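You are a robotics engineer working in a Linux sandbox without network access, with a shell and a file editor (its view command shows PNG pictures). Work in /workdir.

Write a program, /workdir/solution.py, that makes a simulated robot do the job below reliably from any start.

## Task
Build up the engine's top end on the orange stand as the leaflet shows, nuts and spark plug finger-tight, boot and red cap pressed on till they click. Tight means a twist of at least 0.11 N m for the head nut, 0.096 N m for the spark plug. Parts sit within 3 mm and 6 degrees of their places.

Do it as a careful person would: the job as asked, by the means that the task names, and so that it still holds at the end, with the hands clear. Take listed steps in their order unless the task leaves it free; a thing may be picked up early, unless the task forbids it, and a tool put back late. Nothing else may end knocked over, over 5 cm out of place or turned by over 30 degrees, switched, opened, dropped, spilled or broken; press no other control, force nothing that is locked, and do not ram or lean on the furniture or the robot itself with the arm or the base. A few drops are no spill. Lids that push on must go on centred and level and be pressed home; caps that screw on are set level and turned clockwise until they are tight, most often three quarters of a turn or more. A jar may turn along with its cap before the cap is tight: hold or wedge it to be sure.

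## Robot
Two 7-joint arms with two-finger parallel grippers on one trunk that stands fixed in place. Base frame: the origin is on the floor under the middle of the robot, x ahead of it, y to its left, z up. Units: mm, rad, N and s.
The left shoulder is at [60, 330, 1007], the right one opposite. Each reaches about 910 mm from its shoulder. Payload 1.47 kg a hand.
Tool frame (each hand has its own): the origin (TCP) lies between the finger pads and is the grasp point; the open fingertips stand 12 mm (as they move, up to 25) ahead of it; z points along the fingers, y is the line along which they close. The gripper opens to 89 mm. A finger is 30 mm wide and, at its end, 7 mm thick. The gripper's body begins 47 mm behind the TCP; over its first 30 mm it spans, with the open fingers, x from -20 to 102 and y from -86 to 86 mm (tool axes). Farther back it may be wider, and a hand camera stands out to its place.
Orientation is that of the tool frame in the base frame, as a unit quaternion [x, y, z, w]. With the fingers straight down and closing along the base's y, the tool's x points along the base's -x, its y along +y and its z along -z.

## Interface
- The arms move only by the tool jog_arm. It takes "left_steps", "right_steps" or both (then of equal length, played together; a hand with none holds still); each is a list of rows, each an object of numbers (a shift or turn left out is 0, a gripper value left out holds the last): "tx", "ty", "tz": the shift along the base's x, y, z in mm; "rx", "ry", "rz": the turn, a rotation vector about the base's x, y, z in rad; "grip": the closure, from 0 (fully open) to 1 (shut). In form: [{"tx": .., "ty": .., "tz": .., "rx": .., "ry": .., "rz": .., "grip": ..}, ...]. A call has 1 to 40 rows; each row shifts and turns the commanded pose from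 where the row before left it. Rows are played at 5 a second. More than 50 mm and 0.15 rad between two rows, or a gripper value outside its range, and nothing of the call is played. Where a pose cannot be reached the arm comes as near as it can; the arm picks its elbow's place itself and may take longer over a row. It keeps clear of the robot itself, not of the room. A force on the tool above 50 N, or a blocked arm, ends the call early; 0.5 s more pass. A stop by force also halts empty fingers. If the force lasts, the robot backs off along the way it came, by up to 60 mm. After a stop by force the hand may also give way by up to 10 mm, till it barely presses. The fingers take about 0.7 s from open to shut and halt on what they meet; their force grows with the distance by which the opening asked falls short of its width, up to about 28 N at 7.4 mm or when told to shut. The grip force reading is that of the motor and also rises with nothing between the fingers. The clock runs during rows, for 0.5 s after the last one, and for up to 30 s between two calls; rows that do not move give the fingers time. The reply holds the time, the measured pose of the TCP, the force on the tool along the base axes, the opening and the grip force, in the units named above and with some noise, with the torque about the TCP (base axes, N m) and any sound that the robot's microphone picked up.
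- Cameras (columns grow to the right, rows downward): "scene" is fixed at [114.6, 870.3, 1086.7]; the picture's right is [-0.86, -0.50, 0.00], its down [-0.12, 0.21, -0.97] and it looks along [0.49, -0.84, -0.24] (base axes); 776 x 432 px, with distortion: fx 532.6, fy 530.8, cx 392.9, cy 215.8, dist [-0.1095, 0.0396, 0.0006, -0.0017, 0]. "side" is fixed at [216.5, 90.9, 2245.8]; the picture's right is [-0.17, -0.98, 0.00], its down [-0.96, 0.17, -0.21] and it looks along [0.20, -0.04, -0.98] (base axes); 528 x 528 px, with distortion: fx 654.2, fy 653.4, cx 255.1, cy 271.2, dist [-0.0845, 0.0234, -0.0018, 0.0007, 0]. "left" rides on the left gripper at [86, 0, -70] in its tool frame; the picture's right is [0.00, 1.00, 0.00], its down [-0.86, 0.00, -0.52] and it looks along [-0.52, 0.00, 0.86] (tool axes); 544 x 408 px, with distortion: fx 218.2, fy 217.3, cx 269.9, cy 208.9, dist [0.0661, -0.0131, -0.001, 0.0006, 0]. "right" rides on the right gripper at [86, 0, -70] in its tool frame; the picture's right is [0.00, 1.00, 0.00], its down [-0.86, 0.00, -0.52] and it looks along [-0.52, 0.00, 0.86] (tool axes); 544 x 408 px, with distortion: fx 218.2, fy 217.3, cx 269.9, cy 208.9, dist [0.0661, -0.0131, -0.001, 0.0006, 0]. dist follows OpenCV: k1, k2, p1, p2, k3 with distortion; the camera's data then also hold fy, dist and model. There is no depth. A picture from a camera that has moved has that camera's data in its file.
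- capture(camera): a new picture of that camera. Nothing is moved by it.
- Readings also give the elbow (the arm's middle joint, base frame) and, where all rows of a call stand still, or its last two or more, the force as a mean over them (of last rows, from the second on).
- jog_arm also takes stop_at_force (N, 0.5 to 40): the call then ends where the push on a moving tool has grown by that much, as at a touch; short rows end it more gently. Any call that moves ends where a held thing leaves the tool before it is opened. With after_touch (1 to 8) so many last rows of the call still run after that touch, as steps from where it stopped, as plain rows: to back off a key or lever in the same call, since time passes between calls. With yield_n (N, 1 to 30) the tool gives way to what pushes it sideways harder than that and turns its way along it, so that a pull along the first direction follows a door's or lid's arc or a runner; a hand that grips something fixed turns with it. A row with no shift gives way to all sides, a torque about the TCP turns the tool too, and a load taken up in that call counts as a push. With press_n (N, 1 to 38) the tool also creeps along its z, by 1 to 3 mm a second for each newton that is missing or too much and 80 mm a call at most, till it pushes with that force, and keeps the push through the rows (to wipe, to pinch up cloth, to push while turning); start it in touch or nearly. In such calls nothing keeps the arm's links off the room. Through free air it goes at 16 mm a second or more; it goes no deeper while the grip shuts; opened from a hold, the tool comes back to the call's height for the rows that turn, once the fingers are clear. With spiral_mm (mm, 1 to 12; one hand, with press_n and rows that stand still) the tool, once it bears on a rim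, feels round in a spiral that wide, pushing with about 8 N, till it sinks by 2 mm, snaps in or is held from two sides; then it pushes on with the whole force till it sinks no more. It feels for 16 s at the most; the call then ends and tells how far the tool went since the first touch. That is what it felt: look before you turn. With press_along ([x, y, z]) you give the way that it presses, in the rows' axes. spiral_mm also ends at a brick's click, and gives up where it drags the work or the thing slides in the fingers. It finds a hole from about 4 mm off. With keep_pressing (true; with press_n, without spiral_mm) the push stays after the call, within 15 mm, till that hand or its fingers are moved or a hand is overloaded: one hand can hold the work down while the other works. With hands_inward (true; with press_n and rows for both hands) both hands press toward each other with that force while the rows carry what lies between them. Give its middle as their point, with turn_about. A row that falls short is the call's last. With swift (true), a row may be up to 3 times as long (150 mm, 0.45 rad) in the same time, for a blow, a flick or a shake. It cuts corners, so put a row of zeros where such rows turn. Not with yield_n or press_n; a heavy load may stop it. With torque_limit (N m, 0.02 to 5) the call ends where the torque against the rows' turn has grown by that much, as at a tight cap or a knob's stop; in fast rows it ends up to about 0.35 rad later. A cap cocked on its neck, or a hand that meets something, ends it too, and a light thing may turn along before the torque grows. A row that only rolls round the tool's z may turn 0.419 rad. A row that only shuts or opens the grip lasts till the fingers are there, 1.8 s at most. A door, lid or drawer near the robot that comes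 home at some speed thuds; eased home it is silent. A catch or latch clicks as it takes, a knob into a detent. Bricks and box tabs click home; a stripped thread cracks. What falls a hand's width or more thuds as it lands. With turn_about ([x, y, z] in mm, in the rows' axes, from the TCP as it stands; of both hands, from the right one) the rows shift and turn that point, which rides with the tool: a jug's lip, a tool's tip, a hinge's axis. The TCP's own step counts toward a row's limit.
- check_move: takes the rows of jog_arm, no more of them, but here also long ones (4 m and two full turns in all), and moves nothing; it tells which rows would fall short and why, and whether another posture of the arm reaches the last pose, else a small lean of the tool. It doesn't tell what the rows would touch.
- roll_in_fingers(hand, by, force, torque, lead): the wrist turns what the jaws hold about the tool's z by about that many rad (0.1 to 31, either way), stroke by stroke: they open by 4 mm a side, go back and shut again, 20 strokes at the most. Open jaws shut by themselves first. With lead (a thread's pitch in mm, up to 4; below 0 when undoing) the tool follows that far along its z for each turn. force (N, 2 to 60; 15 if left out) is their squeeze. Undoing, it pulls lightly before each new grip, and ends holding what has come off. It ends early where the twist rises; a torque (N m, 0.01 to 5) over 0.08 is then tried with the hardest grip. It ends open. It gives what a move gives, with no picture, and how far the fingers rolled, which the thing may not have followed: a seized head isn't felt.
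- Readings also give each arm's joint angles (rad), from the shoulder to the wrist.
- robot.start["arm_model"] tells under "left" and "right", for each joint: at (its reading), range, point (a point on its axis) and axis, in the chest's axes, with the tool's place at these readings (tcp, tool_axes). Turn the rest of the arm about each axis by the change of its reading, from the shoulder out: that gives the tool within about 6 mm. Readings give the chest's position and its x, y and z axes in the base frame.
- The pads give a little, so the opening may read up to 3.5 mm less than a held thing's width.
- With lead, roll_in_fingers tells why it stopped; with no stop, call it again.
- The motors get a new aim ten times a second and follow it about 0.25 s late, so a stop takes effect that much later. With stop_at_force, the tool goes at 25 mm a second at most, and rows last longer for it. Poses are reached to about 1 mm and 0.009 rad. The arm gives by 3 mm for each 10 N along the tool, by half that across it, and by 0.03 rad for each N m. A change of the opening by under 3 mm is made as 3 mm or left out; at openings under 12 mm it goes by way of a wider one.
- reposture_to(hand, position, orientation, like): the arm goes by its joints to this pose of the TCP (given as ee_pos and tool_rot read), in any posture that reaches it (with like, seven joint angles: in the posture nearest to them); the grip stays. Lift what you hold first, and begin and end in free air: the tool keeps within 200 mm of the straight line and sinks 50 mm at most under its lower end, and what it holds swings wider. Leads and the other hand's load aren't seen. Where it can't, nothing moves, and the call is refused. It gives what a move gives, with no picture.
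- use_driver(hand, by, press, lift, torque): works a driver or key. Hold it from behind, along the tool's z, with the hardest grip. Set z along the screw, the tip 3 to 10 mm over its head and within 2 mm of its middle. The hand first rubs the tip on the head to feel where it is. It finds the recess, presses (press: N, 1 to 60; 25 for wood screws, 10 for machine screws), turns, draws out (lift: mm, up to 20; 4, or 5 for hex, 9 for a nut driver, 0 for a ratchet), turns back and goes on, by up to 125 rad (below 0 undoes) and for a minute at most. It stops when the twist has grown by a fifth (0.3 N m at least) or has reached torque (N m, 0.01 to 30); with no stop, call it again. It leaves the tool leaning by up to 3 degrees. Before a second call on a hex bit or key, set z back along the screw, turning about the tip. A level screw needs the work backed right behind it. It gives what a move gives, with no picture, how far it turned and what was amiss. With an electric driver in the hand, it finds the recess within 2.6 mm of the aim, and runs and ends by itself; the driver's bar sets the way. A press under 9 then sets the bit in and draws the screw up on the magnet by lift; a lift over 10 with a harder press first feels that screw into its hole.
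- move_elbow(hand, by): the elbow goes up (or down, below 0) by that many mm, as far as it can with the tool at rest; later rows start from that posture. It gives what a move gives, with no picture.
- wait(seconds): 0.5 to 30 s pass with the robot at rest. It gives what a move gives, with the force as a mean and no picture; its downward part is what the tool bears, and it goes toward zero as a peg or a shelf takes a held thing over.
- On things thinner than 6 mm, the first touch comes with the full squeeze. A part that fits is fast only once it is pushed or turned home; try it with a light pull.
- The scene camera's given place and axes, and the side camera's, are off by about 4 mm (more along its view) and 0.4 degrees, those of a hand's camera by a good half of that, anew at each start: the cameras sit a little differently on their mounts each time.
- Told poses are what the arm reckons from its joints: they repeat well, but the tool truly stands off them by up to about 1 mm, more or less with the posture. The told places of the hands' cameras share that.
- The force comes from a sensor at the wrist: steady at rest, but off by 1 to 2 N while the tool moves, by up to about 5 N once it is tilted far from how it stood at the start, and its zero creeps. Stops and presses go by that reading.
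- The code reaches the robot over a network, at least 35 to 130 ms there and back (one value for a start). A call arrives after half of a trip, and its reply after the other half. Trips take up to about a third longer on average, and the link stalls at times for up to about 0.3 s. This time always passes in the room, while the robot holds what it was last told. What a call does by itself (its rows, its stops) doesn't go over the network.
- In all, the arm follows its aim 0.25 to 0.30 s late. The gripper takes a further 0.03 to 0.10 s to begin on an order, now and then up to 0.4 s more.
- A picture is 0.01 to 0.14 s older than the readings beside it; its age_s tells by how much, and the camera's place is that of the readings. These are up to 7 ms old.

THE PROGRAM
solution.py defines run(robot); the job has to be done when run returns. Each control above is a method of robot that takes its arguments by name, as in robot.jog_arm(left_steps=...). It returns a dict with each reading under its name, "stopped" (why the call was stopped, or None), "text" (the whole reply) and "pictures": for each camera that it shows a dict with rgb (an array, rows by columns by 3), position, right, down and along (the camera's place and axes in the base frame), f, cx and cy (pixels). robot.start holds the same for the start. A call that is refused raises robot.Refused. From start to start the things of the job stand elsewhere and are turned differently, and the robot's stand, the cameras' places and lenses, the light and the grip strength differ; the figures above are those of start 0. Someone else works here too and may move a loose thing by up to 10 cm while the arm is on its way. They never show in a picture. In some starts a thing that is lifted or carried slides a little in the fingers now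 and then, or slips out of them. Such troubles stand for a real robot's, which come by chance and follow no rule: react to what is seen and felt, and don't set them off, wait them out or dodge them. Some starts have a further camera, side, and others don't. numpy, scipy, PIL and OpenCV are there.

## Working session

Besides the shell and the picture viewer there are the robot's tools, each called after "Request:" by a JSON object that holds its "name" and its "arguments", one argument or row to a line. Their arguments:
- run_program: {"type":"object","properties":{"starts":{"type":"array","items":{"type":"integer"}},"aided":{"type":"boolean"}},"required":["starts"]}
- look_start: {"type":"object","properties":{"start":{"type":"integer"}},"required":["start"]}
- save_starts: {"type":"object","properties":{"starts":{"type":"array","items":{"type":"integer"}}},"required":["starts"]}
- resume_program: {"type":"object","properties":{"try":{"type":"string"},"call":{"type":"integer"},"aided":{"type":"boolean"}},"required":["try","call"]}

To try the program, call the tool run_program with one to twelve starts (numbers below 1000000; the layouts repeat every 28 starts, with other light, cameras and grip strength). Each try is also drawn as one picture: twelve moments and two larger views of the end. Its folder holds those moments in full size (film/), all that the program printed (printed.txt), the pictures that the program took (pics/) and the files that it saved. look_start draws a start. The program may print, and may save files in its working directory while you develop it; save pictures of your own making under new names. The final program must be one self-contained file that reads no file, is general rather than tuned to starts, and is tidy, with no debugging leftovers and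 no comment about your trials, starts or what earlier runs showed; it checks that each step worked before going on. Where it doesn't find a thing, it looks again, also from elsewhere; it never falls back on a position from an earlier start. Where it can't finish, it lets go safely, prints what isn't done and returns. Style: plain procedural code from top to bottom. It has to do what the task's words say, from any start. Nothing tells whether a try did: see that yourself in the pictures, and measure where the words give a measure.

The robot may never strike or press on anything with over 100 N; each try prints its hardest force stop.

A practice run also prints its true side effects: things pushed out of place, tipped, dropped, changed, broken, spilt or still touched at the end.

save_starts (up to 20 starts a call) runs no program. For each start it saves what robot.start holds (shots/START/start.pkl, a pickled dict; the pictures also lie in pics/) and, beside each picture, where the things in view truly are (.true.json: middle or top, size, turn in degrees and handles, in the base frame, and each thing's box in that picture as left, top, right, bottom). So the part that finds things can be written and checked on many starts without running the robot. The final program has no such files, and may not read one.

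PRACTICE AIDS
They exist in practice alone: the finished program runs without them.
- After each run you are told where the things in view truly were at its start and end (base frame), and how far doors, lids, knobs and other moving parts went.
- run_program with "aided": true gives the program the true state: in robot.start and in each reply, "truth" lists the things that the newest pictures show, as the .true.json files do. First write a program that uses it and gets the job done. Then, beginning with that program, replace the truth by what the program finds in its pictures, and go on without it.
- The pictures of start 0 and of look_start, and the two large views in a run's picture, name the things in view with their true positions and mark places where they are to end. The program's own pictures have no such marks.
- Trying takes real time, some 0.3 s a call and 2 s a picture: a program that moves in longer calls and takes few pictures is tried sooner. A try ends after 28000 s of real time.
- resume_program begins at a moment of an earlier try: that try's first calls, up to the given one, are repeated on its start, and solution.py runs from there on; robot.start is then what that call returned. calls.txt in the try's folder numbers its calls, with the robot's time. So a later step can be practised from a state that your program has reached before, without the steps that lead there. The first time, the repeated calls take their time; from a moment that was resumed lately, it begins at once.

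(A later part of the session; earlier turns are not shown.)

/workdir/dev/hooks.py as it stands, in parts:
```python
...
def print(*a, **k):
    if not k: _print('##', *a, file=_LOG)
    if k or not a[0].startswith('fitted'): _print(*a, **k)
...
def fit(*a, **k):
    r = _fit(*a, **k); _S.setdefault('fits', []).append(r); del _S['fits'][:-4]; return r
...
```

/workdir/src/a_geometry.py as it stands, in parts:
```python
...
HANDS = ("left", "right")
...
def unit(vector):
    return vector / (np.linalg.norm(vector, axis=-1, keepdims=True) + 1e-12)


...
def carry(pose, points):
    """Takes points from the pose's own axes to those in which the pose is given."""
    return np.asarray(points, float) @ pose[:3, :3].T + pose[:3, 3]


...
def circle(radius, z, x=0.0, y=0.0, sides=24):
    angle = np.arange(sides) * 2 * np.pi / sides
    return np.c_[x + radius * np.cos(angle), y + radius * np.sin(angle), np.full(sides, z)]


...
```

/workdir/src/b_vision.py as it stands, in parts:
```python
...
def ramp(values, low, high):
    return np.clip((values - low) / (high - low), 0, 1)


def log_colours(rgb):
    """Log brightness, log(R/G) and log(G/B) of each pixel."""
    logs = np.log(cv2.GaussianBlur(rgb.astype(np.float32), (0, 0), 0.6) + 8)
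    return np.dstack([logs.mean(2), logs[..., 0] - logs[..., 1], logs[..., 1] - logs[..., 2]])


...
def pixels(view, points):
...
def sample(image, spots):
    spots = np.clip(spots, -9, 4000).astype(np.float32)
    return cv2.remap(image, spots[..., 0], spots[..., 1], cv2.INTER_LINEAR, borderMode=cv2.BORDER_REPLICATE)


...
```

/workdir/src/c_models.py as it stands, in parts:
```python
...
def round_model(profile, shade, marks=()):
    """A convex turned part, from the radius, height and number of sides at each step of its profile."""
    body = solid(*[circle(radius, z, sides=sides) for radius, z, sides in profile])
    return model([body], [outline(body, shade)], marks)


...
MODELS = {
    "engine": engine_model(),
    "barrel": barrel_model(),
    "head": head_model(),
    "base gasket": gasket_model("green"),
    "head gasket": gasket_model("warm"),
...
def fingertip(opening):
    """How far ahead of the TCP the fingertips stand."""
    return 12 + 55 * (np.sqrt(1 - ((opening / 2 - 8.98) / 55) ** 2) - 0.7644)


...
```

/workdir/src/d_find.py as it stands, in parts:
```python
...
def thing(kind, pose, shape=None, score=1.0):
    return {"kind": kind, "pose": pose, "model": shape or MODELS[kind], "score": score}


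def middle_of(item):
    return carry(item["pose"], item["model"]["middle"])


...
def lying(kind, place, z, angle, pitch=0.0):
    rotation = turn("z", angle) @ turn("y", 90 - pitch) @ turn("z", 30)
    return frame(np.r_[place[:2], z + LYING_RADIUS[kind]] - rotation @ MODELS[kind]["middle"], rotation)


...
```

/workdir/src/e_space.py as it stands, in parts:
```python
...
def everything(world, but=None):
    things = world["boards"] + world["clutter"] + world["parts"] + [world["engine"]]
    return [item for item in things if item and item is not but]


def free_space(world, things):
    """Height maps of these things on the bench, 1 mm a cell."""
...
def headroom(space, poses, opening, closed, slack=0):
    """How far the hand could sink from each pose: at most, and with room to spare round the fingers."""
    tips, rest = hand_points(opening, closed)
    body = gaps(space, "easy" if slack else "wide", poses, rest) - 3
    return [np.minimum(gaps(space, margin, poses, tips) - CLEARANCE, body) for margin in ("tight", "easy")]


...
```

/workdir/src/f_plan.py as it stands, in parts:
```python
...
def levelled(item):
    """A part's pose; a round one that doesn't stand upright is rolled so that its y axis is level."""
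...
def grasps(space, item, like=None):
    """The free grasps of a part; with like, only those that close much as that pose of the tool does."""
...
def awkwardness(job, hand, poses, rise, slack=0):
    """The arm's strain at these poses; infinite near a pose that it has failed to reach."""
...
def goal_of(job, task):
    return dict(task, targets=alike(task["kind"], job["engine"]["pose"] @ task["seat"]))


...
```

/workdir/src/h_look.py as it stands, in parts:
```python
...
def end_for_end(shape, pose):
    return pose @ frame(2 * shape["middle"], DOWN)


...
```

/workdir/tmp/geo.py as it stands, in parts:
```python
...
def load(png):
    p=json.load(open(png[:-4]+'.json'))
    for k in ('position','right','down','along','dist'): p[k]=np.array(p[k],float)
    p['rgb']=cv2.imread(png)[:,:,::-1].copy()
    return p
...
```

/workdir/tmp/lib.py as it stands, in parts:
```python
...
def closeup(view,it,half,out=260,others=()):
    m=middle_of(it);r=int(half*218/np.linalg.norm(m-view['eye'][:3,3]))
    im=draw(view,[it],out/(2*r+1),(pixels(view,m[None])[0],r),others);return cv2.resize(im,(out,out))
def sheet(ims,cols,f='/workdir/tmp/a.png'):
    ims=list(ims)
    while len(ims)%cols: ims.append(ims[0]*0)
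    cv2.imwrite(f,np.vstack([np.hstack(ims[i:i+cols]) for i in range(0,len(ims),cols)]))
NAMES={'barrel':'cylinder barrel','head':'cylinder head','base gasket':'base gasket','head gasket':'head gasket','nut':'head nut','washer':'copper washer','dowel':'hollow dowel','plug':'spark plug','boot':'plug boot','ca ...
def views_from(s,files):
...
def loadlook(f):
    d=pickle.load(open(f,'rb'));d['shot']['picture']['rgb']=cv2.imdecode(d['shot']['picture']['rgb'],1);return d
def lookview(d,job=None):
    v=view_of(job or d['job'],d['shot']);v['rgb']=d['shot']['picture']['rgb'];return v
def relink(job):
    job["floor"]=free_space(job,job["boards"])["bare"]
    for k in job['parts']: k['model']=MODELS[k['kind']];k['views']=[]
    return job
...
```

```bash
cd /workdir/tmp; grep -A7 "look 59 " ../runs/023_start33/log.txt | cut -c1-150; cat > w2.py <<'EOF'
from lib import *
for r,n in (('023_start33',59),('023_start38',54),('023_start38',52),('023_start50',91)):
    d=loadlook('/workdir/runs/%s/look%03d.pkl'%(r,n));job=relink(d['job']);job['engine']['model']=d['job']['engine']['model']
    it=min((p for p in job['parts'] if p['kind']=='washer'),key=lambda p:np.linalg.norm(middle_of(p)-middle_of(d['item'])))
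    task=job['to do'][0];goal=goal_of(job,task);space=free_space(job,everything(job,but=it))
    G=grasps(space,it);print(r,len(G),it['pose'][:3,3],job['bench'],task['seat'][:3,3],job['engine']['pose'][:3,3])
    poses,op,w,t,c=map(np.array,zip(*G))
    holds=np.linalg.inv(levelled(it))@poses
    print(' tips under bottom',sorted(set(np.round([fingertip(17)*-h[2,2]-h[2,3] for h in holds],1))))
    for hand in HANDS:
        cost=c+awkwardness(job,hand,poses,50);ok=np.isfinite(cost)
        P=(goal['targets']@holds[ok][:,None]).reshape(-1,4,4);A=awkwardness(job,hand,P,goal['entry']+10)
        am,ea=headroom(space,P[np.isfinite(A)],23,17) if np.isfinite(A).any() else (np.array([-99]),0)
        print(' ',hand,ok.sum(),np.isfinite(A).sum(),'drop pct',np.percentile(-am,[0,1,5,20,50]),goal['drop'])
EOF
OMP_NUM_THREADS=1 python w2.py
```

```text
   look 59 ['look_again']
  again washer 0.91 [705.7 -81.2 758.2] az2.3 tilt0.0 d [-0.2 -0.1 -0. ] T[705. -82. 758.] y-90 t0
  plan washer left c5.3 [705.3 -81.1 781.8] op31 w17
  .407 l j2 [705.2 -81.1 803.8] ln15 tw20 F [0.1, -0.1, -0.5] Mz 0.01 op 30.3 J [-0.2  0.9  0.5] 
  .409 l j7 [705.6 -80.7 777.7] ln15 tw20 F [0.2, -0.2, -0.3] Mz 0.01 op 30.3 J [-0.2  0.9  0.5] 
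  .410 l j1 [705.6 -80.8 777.7] ln15 tw20 F [0.2, 0.0, -0.2] Mz -0.01 op 16.7 J [-0.2  0.9  0.5] 
  .412 l j4 [705.6 -80.4 824.1] ln15 tw20 F [0.1, 0.5, -0.9] Mz -0.02 op 16.7 J [-0.2  1.   0.5] 
## the washer can't be put down as it is held; trying again
023_start33 700 [705.93 -81.08 757.26] 740.2488813395713 [ 32.  -32.  152.8] [662.58  98.38 740.25]
 tips under bottom [np.float64(-2.6), np.float64(-2.5), np.float64(-1.8), np.float64(-1.1), np.float64(-1.0), np.float64(-0.6), np.float64(-0.4), np.float64(-0.3), np.float64(-0.2), np.float64(0.1), np.float64(0.4), np.float64(0.5), np.float64(0.6), np.float64(0.8), np.float64(1.2), np.float64(1.5), np.float64(2.3), np.float64(2.5), np.float64(3.5)]
  left 6 90 drop pct [12.03 12.03 12.33 13.36 14.33] 13.4
  right 432 0 drop pct [99. 99. 99. 99. 99.] 13.4
023_start38 275 [ 654.42 -103.95  757.14] 740.1481130669963 [-32.   32.  152.8] [656.17 130.17 740.15]
 tips under bottom [np.float64(-2.5), np.float64(-1.8), np.float64(-1.3), np.float64(-1.1), np.float64(-0.9), np.float64(-0.6), np.float64(-0.4), np.float64(-0.0), np.float64(0.5), np.float64(0.9), np.float64(1.2), np.float64(1.6), np.float64(1.7), np.float64(2.5), np.float64(2.8)]
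  left 21 441 drop pct [10.68 11.19 11.62 13.04 14.11] 13.4
  right 246 500 drop pct [11.04 11.29 11.62 12.83 14.12] 13.4
023_start38 222 [ 655.16 -163.42  757.15] 740.1481130669963 [-32.   32.  152.8] [656.17 130.17 740.15]
 tips under bottom [np.float64(-1.2), np.float64(0.1), np.float64(0.2), np.float64(0.3), np.float64(0.4), np.float64(0.5), np.float64(0.6), np.float64(0.7), np.float64(0.8), np.float64(1.3), np.float64(1.6), np.float64(2.2), np.float64(2.3), np.float64(2.4), np.float64(2.5), np.float64(2.6), np.float64(2.7), np.float64(2.8)]
  left 0 0 drop pct [99. 99. 99. 99. 99.] 13.4
  right 195 255 drop pct [12.21 12.25 13.15 13.52 15.08] 13.4
023_start50 228 [ 604.87 -173.54  757.53] 740.5473902641359 [-32.  -32.  152.8] [695.49 186.78 740.55]
 tips under bottom [np.float64(-1.6), np.float64(-0.9), np.float64(-0.4), np.float64(0.5), np.float64(0.9), np.float64(2.5)]
  left 1 21 drop pct [13.2  13.2  13.2  13.52 15.2 ] 13.4
  right 201 0 drop pct [99. 99. 99. 99. 99.] 13.4
```

```bash
cd /workdir/tmp; cat > n1.py <<'EOF'
from lib import *
D=[];H=[]
for f in sorted(glob.glob('/workdir/runs/02[3]_start*/look*.pkl')+glob.glob('/workdir/runs/017_start*/look*.pkl')):
    d=pickle.load(open(f,'rb'))
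    if not d['truth'] or not d['why']: continue
    T=[t for t in d['truth'] if t['name']=='head nut']
    if d['why'][-1]=='look_again' and d['item']['kind']=='nut' and T:
        m=middle_of(dict(d['item'],model=MODELS['nut']));t=min(T,key=lambda t:np.linalg.norm(t['centre']-m))
        if np.linalg.norm(t['centre']-m)<16 and abs(t['tilt']-90)<3: D.append((f,t))
    if d['why'][-1]=='line_up' and d['job']['load']['kind']=='nut' and T: H.append(f)
print(len(D),len(H));pickle.dump((D,H),open('nuts.pkl','wb'))
ims=[]
for f,t in D[::max(len(D)//16,1)][:16]:
    d=loadlook(f);v=lookview(d);p=lying('nut',np.array(t['centre']),round(t['centre'][2])-6.5,t['yaw']-90)
    p,s,_=fit(MODELS['nut'],p,[v],[2,2,.3,.1,.1,3],[],(4,3,2,2));im=closeup(v,thing('nut',p),20,180);cv2.putText(im,'%.2f'%s,(3,14),0,.5,(0,255,255));ims.append(im)
for f in H[:16]:
    d=loadlook(f);v=lookview(d);ld=d['job']['load'];it=dict(ld,pose=d['shot']['own'][0]['pose']@ld['pose']);ims.append(closeup(v,it,22,180))
sheet(ims,8)
EOF
OMP_NUM_THREADS=1 python n1.py
```

```text
89 20
```

View /workdir/tmp/a.png

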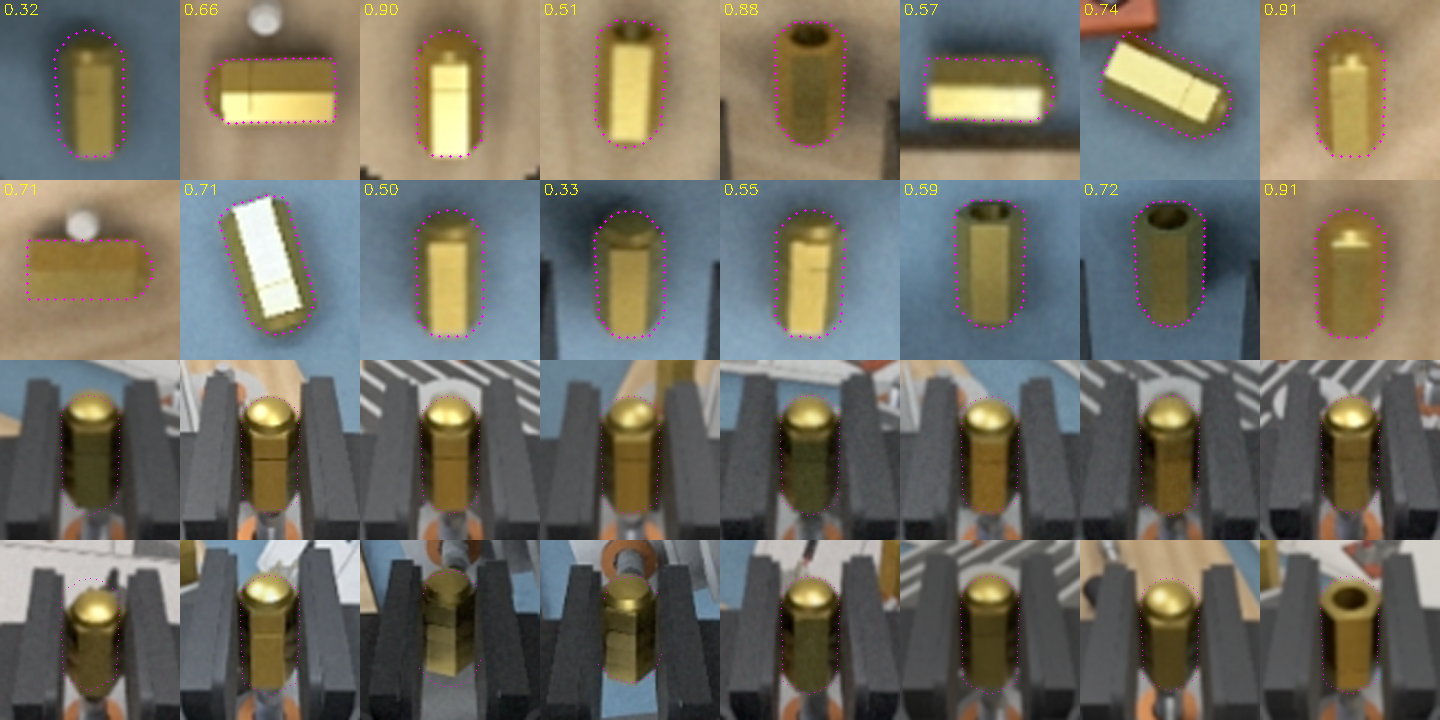

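```bash
cd /workdir/tmp; cat > n2.py <<'EOF'
from lib import *
D,H=pickle.load(open('nuts.pkl','rb'))
V=[]
for f,t in D:
    d=loadlook(f);v=lookview(d);c=d['job']['cameras'][d['shot']['hand']]['cast']
    l,r,y=np.moveaxis(log_colours(v['rgb'])-c,2,0);v['L']=(l,r,y);V.append((v,t,f))
def run(prof,shade,name):
    m=round_model(prof,'brass');S=[]
    for v,t,f in V:
        v['shades']['brass']=shade(*v['L']).astype(np.float32)
        p=lying('nut',np.array(t['centre']),round(t['centre'][2])-6.5,t['yaw']-90)
        a=fit(m,p,[v],[2,2,.3,.1,.1,3],[],(4,3,2,2));b=fit(m,end_for_end(m,p),[v],[2,2,.3,.1,.1,3],[],(4,3,2,2))
        S.append((a[1],b[1],t['centre'][2]<750))
    S=np.array(S);B=S[:,2]>0
    print(name,'wood %.2f blue %.2f p10 %.2f | margin %.2f wrong %.2f'%(S[~B,0].mean(),S[B,0].mean(),np.percentile(S[:,0],10),(S[:,0]-S[:,1]).mean(),(S[:,0]<S[:,1]).mean()))
P=[(7.5,0,6),(7.5,23,6),(5,26,12),(2.5,27.5,12)]
old=lambda l,r,y:np.minimum(ramp(y,.3,.62),ramp(y-r,.15,.4))
run(P,old,'old')
S={'y':lambda l,r,y:ramp(y,-.1,.9)*1.5,'y2':lambda l,r,y:ramp(y,-.3,.7)*1.5,'y3':lambda l,r,y:ramp(y,-.3,.55)*2,'y4':lambda l,r,y:ramp(y+r*.5,-.4,.8)*1.5}
for k,s in S.items(): run(P,s,k)
for P2 in ([(7.5,0,6),(7.5,23.5,6),(6.1,23.6,12),(5,25.7,12),(2.5,27.2,12)],[(7.4,0,6),(7.4,23,6),(6,23.1,12),(4.8,25.3,12),(2.5,26.7,12)],[(7.5,0,6),(7.5,24,6),(6.1,24.1,12),(5,26.2,12),(2.5,27.7,12)]): run(P2,S['y2'],str(P2))
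EOF
OMP_NUM_THREADS=1 python n2.py
```

```text
old wood 0.91 blue 0.69 p10 0.59 | margin 0.20 wrong 0.04
y wood 0.92 blue 0.91 p10 0.84 | margin 0.14 wrong 0.04
y2 wood 0.93 blue 0.91 p10 0.84 | margin 0.14 wrong 0.04
y3 wood 0.92 blue 0.91 p10 0.85 | margin 0.14 wrong 0.04
y4 wood 0.93 blue 0.91 p10 0.83 | margin 0.14 wrong 0.04
[(7.5, 0, 6), (7.5, 23.5, 6), (6.1, 23.6, 12), (5, 25.7, 12), (2.5, 27.2, 12)] wood 0.93 blue 0.91 p10 0.85 | margin 0.11 wrong 0.03
[(7.4, 0, 6), (7.4, 23, 6), (6, 23.1, 12), (4.8, 25.3, 12), (2.5, 26.7, 12)] wood 0.92 blue 0.91 p10 0.84 | margin 0.10 wrong 0.03
[(7.5, 0, 6), (7.5, 24, 6), (6.1, 24.1, 12), (5, 26.2, 12), (2.5, 27.7, 12)] wood 0.92 blue 0.90 p10 0.82 | margin 0.12 wrong 0.04
```

```bash
cd /workdir/tmp; cat > n3.py <<'EOF'
from lib import *
D,H=pickle.load(open('nuts.pkl','rb'))
m=round_model([(7.5,0,6),(7.5,23,6),(5,26,12),(2.5,27.5,12)],'brass')
def prep(d):
    v=lookview(d);c=d['job']['cameras'][d['shot']['hand']]['cast']
    l,r,y=np.moveaxis(log_colours(v['rgb'])-c,2,0);v['shades']['brass']=(ramp(y,-.3,.7)*1.5).astype(np.float32);v['l']=l.astype(np.float32);return v
def bore(v,p):
    facing=-p[:3,2]@unit(v['eye'][:3,3]-p[:3,3])
    best=-9
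    for dz in (-1,0,1):
        c,r=(sample(v['l'],pixels(v,carry(p,circle(rad,dz,sides=12))[None]))[0] for rad in (1.8,5.3))
        best=max(best,np.percentile(r,40)-c.mean())
    return facing,best
R=[]
for f,t in D:
    d=loadlook(f);v=prep(d)
    p=lying('nut',np.array(t['centre']),round(t['centre'][2])-6.5,t['yaw']-90)
    a=fit(m,p,[v],[2,2,.3,.1,.1,3],[],(4,3,2,2));b=fit(m,end_for_end(m,p),[v],[2,2,.3,.1,.1,3],[],(4,3,2,2))
    R.append((*bore(v,a[0]),*bore(v,b[0]),a[1]-b[1]))
R=np.array(R)
print('true bore facing');A=R[R[:,0]>.1];print(A[np.argsort(A[:,0])][:,[0,1,4]].T)
print('dome facing');A=R[R[:,2]>.1];print(A[np.argsort(A[:,2])][:,[2,3,4]].T)
print('side',R[(R[:,0]<=.1)&(R[:,2]<=.1),4])
for f in H:
    d=loadlook(f);v=prep(d);ld=d['job']['load'];p=d['shot']['own'][0]['pose']@ld['pose']
    a=fit(m,p,[v],[.3,.3,3,.3,.3,.3],[],(8,6,4,3,2,2));b=fit(m,end_for_end(m,p),[v],[.3,.3,3,.3,.3,.3],[],(8,6,4,3,2,2))
    print(f[18:25],f[-7:-4],'%.2f %.2f'%(a[1],b[1]),np.array(bore(v,b[0])),(a[0]-p)[2,3].round(1),end=' | ')
EOF
OMP_NUM_THREADS=1 python n3.py
```

```text
true bore facing
[[ 0.31  0.39  0.39  0.39  0.4   0.4   0.4   0.4   0.41  0.42  0.43  0.43  0.45  0.45  0.45  0.45  0.46  0.46  0.5   0.51  0.53  0.54  0.54  0.54  0.55  0.56  0.56  0.56  0.56  0.57  0.65]
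 [ 0.12  0.28  0.35  0.26  0.25  0.32  0.3   0.57  0.74  0.55  0.48  0.4   0.63  0.3   0.08  0.4   0.56  0.58  1.    0.87  0.43  0.8   0.8   1.08  0.46  0.86  0.92 -0.01  0.86  1.28  0.87]
 [ 0.14  0.16  0.18  0.15  0.15  0.17  0.19  0.19  0.16  0.15  0.18  0.12  0.21  0.15 -0.11  0.17  0.15  0.15  0.21  0.11  0.08  0.08  0.19  0.2   0.23  0.23  0.22 -0.17  0.17  0.2   0.1 ]]
dome facing
[[ 0.12  0.43  0.45  0.46  0.46  0.46  0.46  0.46  0.46  0.46  0.46  0.47  0.47  0.47  0.47  0.47  0.47  0.47  0.47  0.48  0.48  0.48  0.52  0.54  0.54  0.55  0.56  0.56  0.56  0.56  0.56  0.56
   0.56  0.56  0.56  0.56  0.57  0.57  0.57  0.57  0.58  0.58  0.58  0.58  0.58  0.58  0.64  0.64  0.66  0.67]
 [ 0.11  0.23  0.1   0.02  0.14  0.15  0.21  0.09  0.02  0.12  0.13  0.06  0.18  0.11  0.24  0.1   0.08  0.1   0.1   0.06  0.15  0.18  0.11  0.15  0.14  0.16  0.05  0.02  0.02 -0.01  0.18  0.01
   0.03  0.11  0.02  0.07  0.06 -0.06  0.07 -0.03  0.    0.06  0.09  0.    0.    0.55  0.03 -0.    0.    0.07]
 [ 0.21  0.2   0.1   0.08  0.11  0.18  0.19  0.09  0.13  0.08  0.05  0.16  0.07  0.17  0.15  0.08  0.07  0.08  0.07  0.1   0.09 -0.04  0.34  0.42  0.15  0.43  0.15  0.05  0.03  0.21  0.33  0.05
   0.14  0.13  0.09  0.07  0.05  0.15  0.04  0.16  0.04  0.21  0.14  0.12  0.27 -0.07  0.32  0.2   0.09  0.14]]
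side [0.17 0.18 0.1  0.13 0.24 0.15 0.23 0.25]
start4/ 080 0.74 0.70 [ 0.64 -0.83] 1.2 | start4/ 085 0.64 0.61 [ 0.67 -0.66] -0.0 | start4/ 092 0.71 0.69 [ 0.66 -0.78] 0.1 | start4/ 109 0.63 0.66 [ 0.65 -0.64] -0.8 | start31 089 0.73 0.68 [ 0.67 -0.96] -0.2 | start31 095 0.70 0.66 [ 0.67 -0.87] -0.8 | start31 114 0.72 0.63 [ 0.67 -0.83] -0.3 | start50 110 0.65 0.62 [ 0.68 -0.89] 0.2 | start50 114 0.55 0.36 [0.74 0.11] -3.3 | start50 124 0.67 0.68 [ 0.66 -0.96] 1.0 | start50 194 0.54 0.38 [ 0.67 -0.2 ] -2.4 | start50 195 0.56 0.49 [ 0.78 -0.45] -0.3 | start50 213 0.69 0.69 [ 0.66 -0.84] -0.3 | start53 082 0.76 0.75 [ 0.65 -0.87] 0.9 | start53 088 0.59 0.60 [ 0.72 -0.73] -0.5 | start53 092 0.68 0.68 [0.66 1.5 ] -0.2 | start53 093 0.67 0.67 [0.66 1.48] 0.4 | start53 094 0.71 0.69 [0.67 1.44] 0.3 | start53 115 0.66 0.63 [ 0.65 -0.82] 0.3 | start53 121 0.77 0.78 [ 0.65 -0.96] -0.4 | 
```

```bash
cd /workdir; wc -l src/*; cat src/a_geometry.py src/b_vision.py
```

```text
  113 src/a_geometry.py
  217 src/b_vision.py
  150 src/c_models.py
  248 src/d_find.py
  123 src/e_space.py
  306 src/f_plan.py
  158 src/g_motion.py
  270 src/h_look.py
  381 src/i_steps.py
 1966 total
"""Builds the engine's top end on its stand, in the leaflet's order.

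Every thing is a small model of convex solids with a pose (a 4 x 4 matrix). The
hand cameras find the poses by laying the models' edges onto the pictures. A
height map of all that was found tells which grasps and ways are free.
Units: mm, N and s; angles in degrees unless they come from or go to the robot.
"""
import contextlib
import functools
import itertools

import cv2
import numpy as np
from scipy.ndimage import maximum_filter1d
from scipy.optimize import linprog
from scipy.spatial import ConvexHull
from scipy.spatial.transform import Rotation, Slerp

HANDS = ("left", "right")
UP = np.array([0.0, 0.0, 1.0])
LEVEL = np.array([1.0, 1.0, 0.0])
DOWN = np.diag([1.0, -1.0, -1.0])  # the tool with its fingers down and its camera toward +x
OPEN = 89.0


class Failed(Exception):
    """A step can't be finished."""


class Missed(Exception):
    """One try at a step went wrong; it can be tried again."""


# ---------------------------------------------------------------- geometry

def unit(vector):
    return vector / (np.linalg.norm(vector, axis=-1, keepdims=True) + 1e-12)


def turn(axis, degrees):
    return Rotation.from_euler(axis, degrees, degrees=True).as_matrix()


def frame(place=(0, 0, 0), rotation=np.eye(3)):
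    pose = np.eye(4)
    pose[:3, :3], pose[:3, 3] = rotation, place
    return pose


def shifted(pose, by):
    return frame(pose[:3, 3] + by, pose[:3, :3])


def apart(rotations, other):
    """The angles between rotations."""
    return np.degrees(np.arccos(np.clip(((rotations * other).sum((-1, -2)) - 1) / 2, -1, 1)))


def carry(pose, points):
    """Takes points from the pose's own axes to those in which the pose is given."""
    return np.asarray(points, float) @ pose[:3, :3].T + pose[:3, 3]


def bearing(vector):
    return np.degrees(np.arctan2(vector[..., 1], vector[..., 0]))


def wrapped(degrees):
    return (degrees + 180) % 360 - 180


def heading(degrees):
    return np.array([np.cos(np.radians(degrees)), np.sin(np.radians(degrees)), 0.0])


def circle(radius, z, x=0.0, y=0.0, sides=24):
    angle = np.arange(sides) * 2 * np.pi / sides
    return np.c_[x + radius * np.cos(angle), y + radius * np.sin(angle), np.full(sides, z)]


def oblong(x0, x1, y0, y1, z, corner=0.0):
    """A level rectangle with rounded corners, anticlockwise."""
    centres = [(x1 - corner, y1 - corner), (x0 + corner, y1 - corner),
               (x0 + corner, y0 + corner), (x1 - corner, y0 + corner)]
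    steps = (0, 30, 60, 90) if corner else (0,)
    return np.array([np.r_[centre, z] + corner * heading(90 * i + step)
                     for i, centre in enumerate(centres) for step in steps])


def solid(*outlines):
    """The convex body round the given outlines: its corners and its bounding planes."""
    corners = np.vstack(outlines)
    return {"corners": corners, "planes": np.unique(ConvexHull(corners).equations.round(3), axis=0)}


def post(radius, z0, z1, x=0.0, y=0.0, sides=24):
    return solid(circle(radius, z0, x, y, sides), circle(radius, z1, x, y, sides))


def block(x0, x1, y0, y1, z0, z1, corner=0.0):
    return solid(oblong(x0, x1, y0, y1, z0, corner), oblong(x0, x1, y0, y1, z1, corner))


def rim(points, shade, depth=0.0, hole=False):
    """A level edge to look for. The shade lies inside it, or round it if it is a hole's."""
    points = points[::-1] if hole else points
    return {"from": points, "to": np.roll(points, -1, axis=0), "shade": shade, "depth": depth}


def outline(body, shade):
    """The silhouette of a solid, as an edge to look for."""
    return {"body": body, "shade": shade}

# ---------------------------------------------------------------- pictures

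WOOD, BENCH = np.array([0.16, 0.25]), np.array([-0.23, -0.14])  # log(R/G), log(G/B) against grey


def ramp(values, low, high):
    return np.clip((values - low) / (high - low), 0, 1)


def log_colours(rgb):
    """Log brightness, log(R/G) and log(G/B) of each pixel."""
    logs = np.log(cv2.GaussianBlur(rgb.astype(np.float32), (0, 0), 0.6) + 8)
    return np.dstack([logs.mean(2), logs[..., 0] - logs[..., 1], logs[..., 1] - logs[..., 2]])


def colour_cast(rgb):
    """A camera's brightness and cast, from the bench top in one of its pictures."""
    colours = log_colours(rgb)[:240].reshape(-1, 3)
    bench = colours[colours[:, 1] + colours[:, 2] < np.percentile(colours[:, 1] + colours[:, 2], 5) + 0.12]
    return np.median(bench, axis=0) - np.r_[-0.18, BENCH]


def shades(rgb, cast):
    """Maps from 0 to 1 of how much each pixel looks like each kind of surface."""
    light, red, yellow = np.moveaxis(log_colours(rgb) - cast, 2, 0)
    off_wood = np.hypot(red - WOOD[0], yellow - WOOD[1])
    off_bench = np.hypot(red - BENCH[0], yellow - BENCH[1])
    maps = {
        "warm": ramp(red, 0.2, 0.5),
        "red": np.minimum(ramp(red - yellow, 0.3, 0.6), ramp(-yellow, -0.3, -0.15)),
        "copper": np.minimum(ramp(red, 0.22, 0.42), ramp(yellow, 0.15, 0.3)),
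        "green": np.minimum(ramp(-red, 0, 0.5), ramp(yellow, -0.05, 0.25)),
        "brass": np.minimum(ramp(yellow, 0.3, 0.62), ramp(yellow - red, 0.15, 0.4)),
        "grey": 1 - ramp(np.abs(red + yellow), 0.05, 0.35),
        "black": 1 - ramp(np.exp(light), 0.25, 0.7),
        "hole": 1 - ramp(np.exp(light), 0.2, 0.42),
        "lit": ramp(np.exp(light), 0.2, 0.42),
        "light": ramp(np.exp(light), 0.2, 1.2),
        "wood": 1 - ramp(off_wood, 0.08, 0.2),
        "bench": 1 - ramp(off_bench, 0.08, 0.2),
        "any": cv2.GaussianBlur(rgb.astype(np.float32), (0, 0), 0.6) / np.exp(cast[0]) * 1.5,
    }
    maps["bright grey"] = np.minimum(maps["grey"], 1 - maps["black"])
    maps["white"] = np.minimum(maps["grey"], ramp(light, -0.3, 0.1))
    return {name: values.astype(np.float32) for name, values in maps.items()}


def told_eye(picture):
    axes = np.array([picture["right"], picture["down"], picture["along"]], float).T
    return frame(picture["position"], Rotation.from_matrix(axes).as_matrix())


def make_view(picture, eye, cast, own=()):
    """A picture with its camera's pose and the robot's own parts that stand in it."""
    return {"eye": eye, "focal": np.array([picture["f"], picture["fy"]]),
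            "centre": np.array([picture["cx"], picture["cy"]]), "dist": picture["dist"],
            "size": picture["rgb"].shape[1::-1], "shades": shades(picture["rgb"], cast), "own": list(own)}


def pixels(view, points):
    local = (points - view["eye"][:3, 3]) @ view["eye"][:3, :3]
    x, y = np.moveaxis(local[..., :2] / np.maximum(local[..., 2:], 1), -1, 0)
    k1, k2, p1, p2, k3 = view["dist"]
    r2 = np.minimum(x * x + y * y, 3)
    gain = 1 + r2 * (k1 + r2 * (k2 + r2 * k3))
    bent = np.stack([x * gain + 2 * p1 * x * y + p2 * (r2 + 2 * x * x),
                     y * gain + 2 * p2 * x * y + p1 * (r2 + 2 * y * y)], axis=-1)
    return bent * view["focal"] + view["centre"]


def in_picture(view, spots, margin=3):
    width, height = view["size"]
    return ((spots > margin) & (spots < [width - margin, height - 30 - margin])).all(-1)


def sample(image, spots):
    spots = np.clip(spots, -9, 4000).astype(np.float32)
    return cv2.remap(image, spots[..., 0], spots[..., 1], cv2.INTER_LINEAR, borderMode=cv2.BORDER_REPLICATE)


def hidden(view, points, things):
    """Which points lie behind a solid of these things, as the camera sees them."""
    eye = view["eye"][:3, 3]
    rays = points - eye
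    rays = rays - 3 * unit(rays)
    behind = np.zeros(len(points), bool)
    for thing in things:
        pose = thing["pose"]
        start, ways = (eye - pose[:3, 3]) @ pose[:3, :3], rays @ pose[:3, :3]
        for body in thing["model"]["solids"]:
            gaps = body["planes"][:, :3] @ start + body["planes"][:, 3]
            rates = ways @ body["planes"][:, :3].T + 1e-9
            reach = -gaps / rates
            enters = np.where(rates < 0, reach, 0).max(1)
            behind |= np.maximum(enters, 0) < np.where(rates > 0, reach, 1).min(1, initial=1)
    return behind


def edge_points(view, model, pose, others):
    """Points on the model's edges that the view shows, with their direction and shade."""
    eye = carry(np.linalg.inv(pose), view["eye"][:3, 3])
    points, ways, names = [], [], []
    for edge in model["edges"]:
        if "body" in edge:
            corners = edge["body"]["corners"]
            spots = pixels(view, carry(pose, corners)).astype(np.float32)
            start = corners[cv2.convexHull(spots, clockwise=True, returnPoints=False).ravel()]
            end = np.roll(start, -1, axis=0)
        else:
            start, end = edge["from"], edge["to"]
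            wall_shows = (np.cross(end - start, UP) * (eye - start)).sum(1) > 0
            drop = np.outer(wall_shows, UP) * edge["depth"]
            start, end = start - drop, end - drop
        lengths = np.linalg.norm(pixels(view, carry(pose, end)) - pixels(view, carry(pose, start)), axis=1)
        lengths = np.minimum(lengths, 600) + 1e-6
        count = int(np.clip(lengths.sum() / 2.5, 8, 70))
        along = (np.arange(count) + 0.5) / count * lengths.sum()
        index = np.searchsorted(np.cumsum(lengths), along)
        share = 1 - (np.cumsum(lengths)[index] - along) / lengths[index]
        points.append(start[index] + share[:, None] * (end - start)[index])
        ways.append(unit(end - start)[index])
        names += [edge["shade"]] * count
    points, ways, names = np.vstack(points), np.vstack(ways), np.array(names)
    placed = carry(pose, points)
    shown = in_picture(view, pixels(view, placed))
    blockers = [{"model": model, "pose": pose}] + view["own"] + list(others)
    shown[shown] = ~hidden(view, placed[shown], blockers)
    return points[shown], ways[shown], names[shown], len(points)


def edge_offsets(view, spots, normals, names, span):
    """How far outward from each spot the picture's edge lies (px), and how clear it is."""
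    steps = np.arange(-span - 1.5, span + 1.6, 0.5)
    lines = spots[:, None] + steps[:, None] * normals[:, None]
    falls = np.zeros((len(spots), len(steps) - 4))
    colours = sample(view["shades"]["any"], lines)
    contrast = np.abs(colours[:, :-4] - colours[:, 4:]).max(2)
    for name in set(names):
        chosen = names == name
        falls[chosen] = contrast[chosen] * (1.0 if name == "any" else 0.5 if name in ("warm", "brass") else 0.0)
        if name != "any":
            values = sample(view["shades"][name], lines[chosen])
            falls[chosen] += values[:, :-4] - values[:, 4:]
    steps, rows = steps[2:-2], np.arange(len(spots))
    best = 1 + (falls * np.exp(-0.5 * (steps / span) ** 2))[:, 1:-1].argmax(1)
    before, at, after = (falls[rows, best + i] for i in (-1, 0, 1))
    between = np.clip((before - after) / np.minimum(2 * (before - 2 * at + after), -1e-6), -1, 1)
    return steps[best] + 0.5 * between, ramp(at, 0.03, 0.25)


def likeness(model, pose, views, others, shifts=np.zeros((1, 3))):
    """How well the model's marked surfaces have their shades, from 0 to 1, for each shift of its pose."""
    values = [np.full((len(shifts), 3), 0.7 if model["marks"] else 1.0)]
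    for mark, view in itertools.product(model["marks"], views):
        points, normals = carry(pose, mark["points"]), mark["normals"] @ pose[:3, :3].T
        shown = (normals * unit(view["eye"][:3, 3] - points)).sum(1) > 0.25
        shown &= in_picture(view, pixels(view, points)) & (normals[:, 2] > 0.7 if mark["upper"] else True)
        points = points[shown]
        points = points[~hidden(view, points, [{"model": model, "pose": pose}] + view["own"] + list(others))]
        if len(points):
            values.append(sample(view["shades"][mark["shade"]], pixels(view, points + shifts[:, None])))
    return np.hstack(values).mean(1)


def fit(model, guess, views, spread, others=(), spans=(6, 4, 3, 2, 2)):
    """Moves a model from the guessed pose onto its edges in the views.

    spread says how far off the guess may be: mm along and degrees about the base's axes.
    Returns the pose, the share of its edges that was found, and the share that was in sight.
    """
    firmness = 1 / np.r_[spread[:3], np.radians(spread[3:]), 0.4] ** 2
    middle = carry(guess, model["middle"])
    change, pose, score, in_sight = np.zeros(7), guess, 0.0, 0.0
    for round_, span in enumerate(spans):
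        if round_ % 2 == 0:
            edges = [edge_points(view, model, pose, others) for view in views]
            in_sight = max(len(points) / total for points, _, _, total in edges)
        matrix, pull, found = np.diag(firmness), -firmness * change, []
        for view, (points, ways, names, _) in zip(views, edges):
            if len(points) < 6:
                continue
            placed = carry(pose, points)
            spots = pixels(view, placed)
            slopes = np.stack([pixels(view, placed + axis) - spots for axis in np.eye(3)], axis=-1)
            tangents = unit(np.einsum("nij,nj->ni", slopes, ways @ pose[:3, :3].T))
            normals = np.c_[-tangents[:, 1], tangents[:, 0]]
            offsets, clear = edge_offsets(view, spots, normals, names, span)
            offsets -= change[6]
            shift = np.einsum("ni,nij->nj", normals, slopes)
            rows = np.c_[shift, np.cross(placed - middle - change[:3], shift), np.ones(len(spots))]
            weights = clear / (1 + (offsets / (0.35 * span)) ** 2) ** 2 * 4 / span
            matrix += rows.T @ (rows * weights[:, None])
            pull += rows.T @ (offsets * weights)
            found.append(clear * np.exp(-0.5 * (offsets / 0.8) ** 2))
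        if not found:
            return guess, 0.0, 0.0
        change += np.linalg.solve(matrix, pull)
        rotation = Rotation.from_rotvec(change[3:6]).as_matrix() @ guess[:3, :3]
        pose = frame(middle + change[:3] - rotation @ model["middle"], rotation)
        score = float(np.concatenate(found).mean())
    return pose, score * (0.3 + 0.7 * likeness(model, pose, views, others)[0]), in_sight


def true_mount(pictures, told, opening):
    """Where a hand camera truly sits in its tool's frame, from the open fingers in its pictures."""
    lines = np.array([[(14.9, -53.0, -8), (14.9, -53.0, -24)], [(14.9, -52.1, 9), (14.9, -52.1, -2)],
                      [(14.9, -48, 10.7), (14.9, -50.5, 10.7)], [(-10, -44.4, 10.6), (10, -44.4, 10.6)],
                      [(-14.4, -44.4, -21), (-14.4, -44.4, 7)]]) + [0, 44.4 - opening / 2, 0]
    lines = np.vstack([lines, lines[:, ::-1] * [1, -1, 1]])
    fingers = {"solids": [], "marks": [], "middle": told[:3, 3],
               "edges": [{"from": line[:1], "to": line[1:], "shade": "finger", "depth": 0} for line in lines]}
    blurred = np.mean([picture["rgb"] for picture in pictures], axis=0)
    view = make_view(dict(pictures[0], rgb=blurred), told, np.array([5.0, 0, 0]))
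    view["shades"]["finger"] = -view["shades"]["any"].mean(2)
    pose, score, _ = fit(fingers, np.eye(4), [view], [3, 3, 3, 0.06, 0.06, 0.1], spans=(14, 10, 6, 3, 2, 2))
    return np.linalg.inv(pose) @ told if score > 0.5 else told
```

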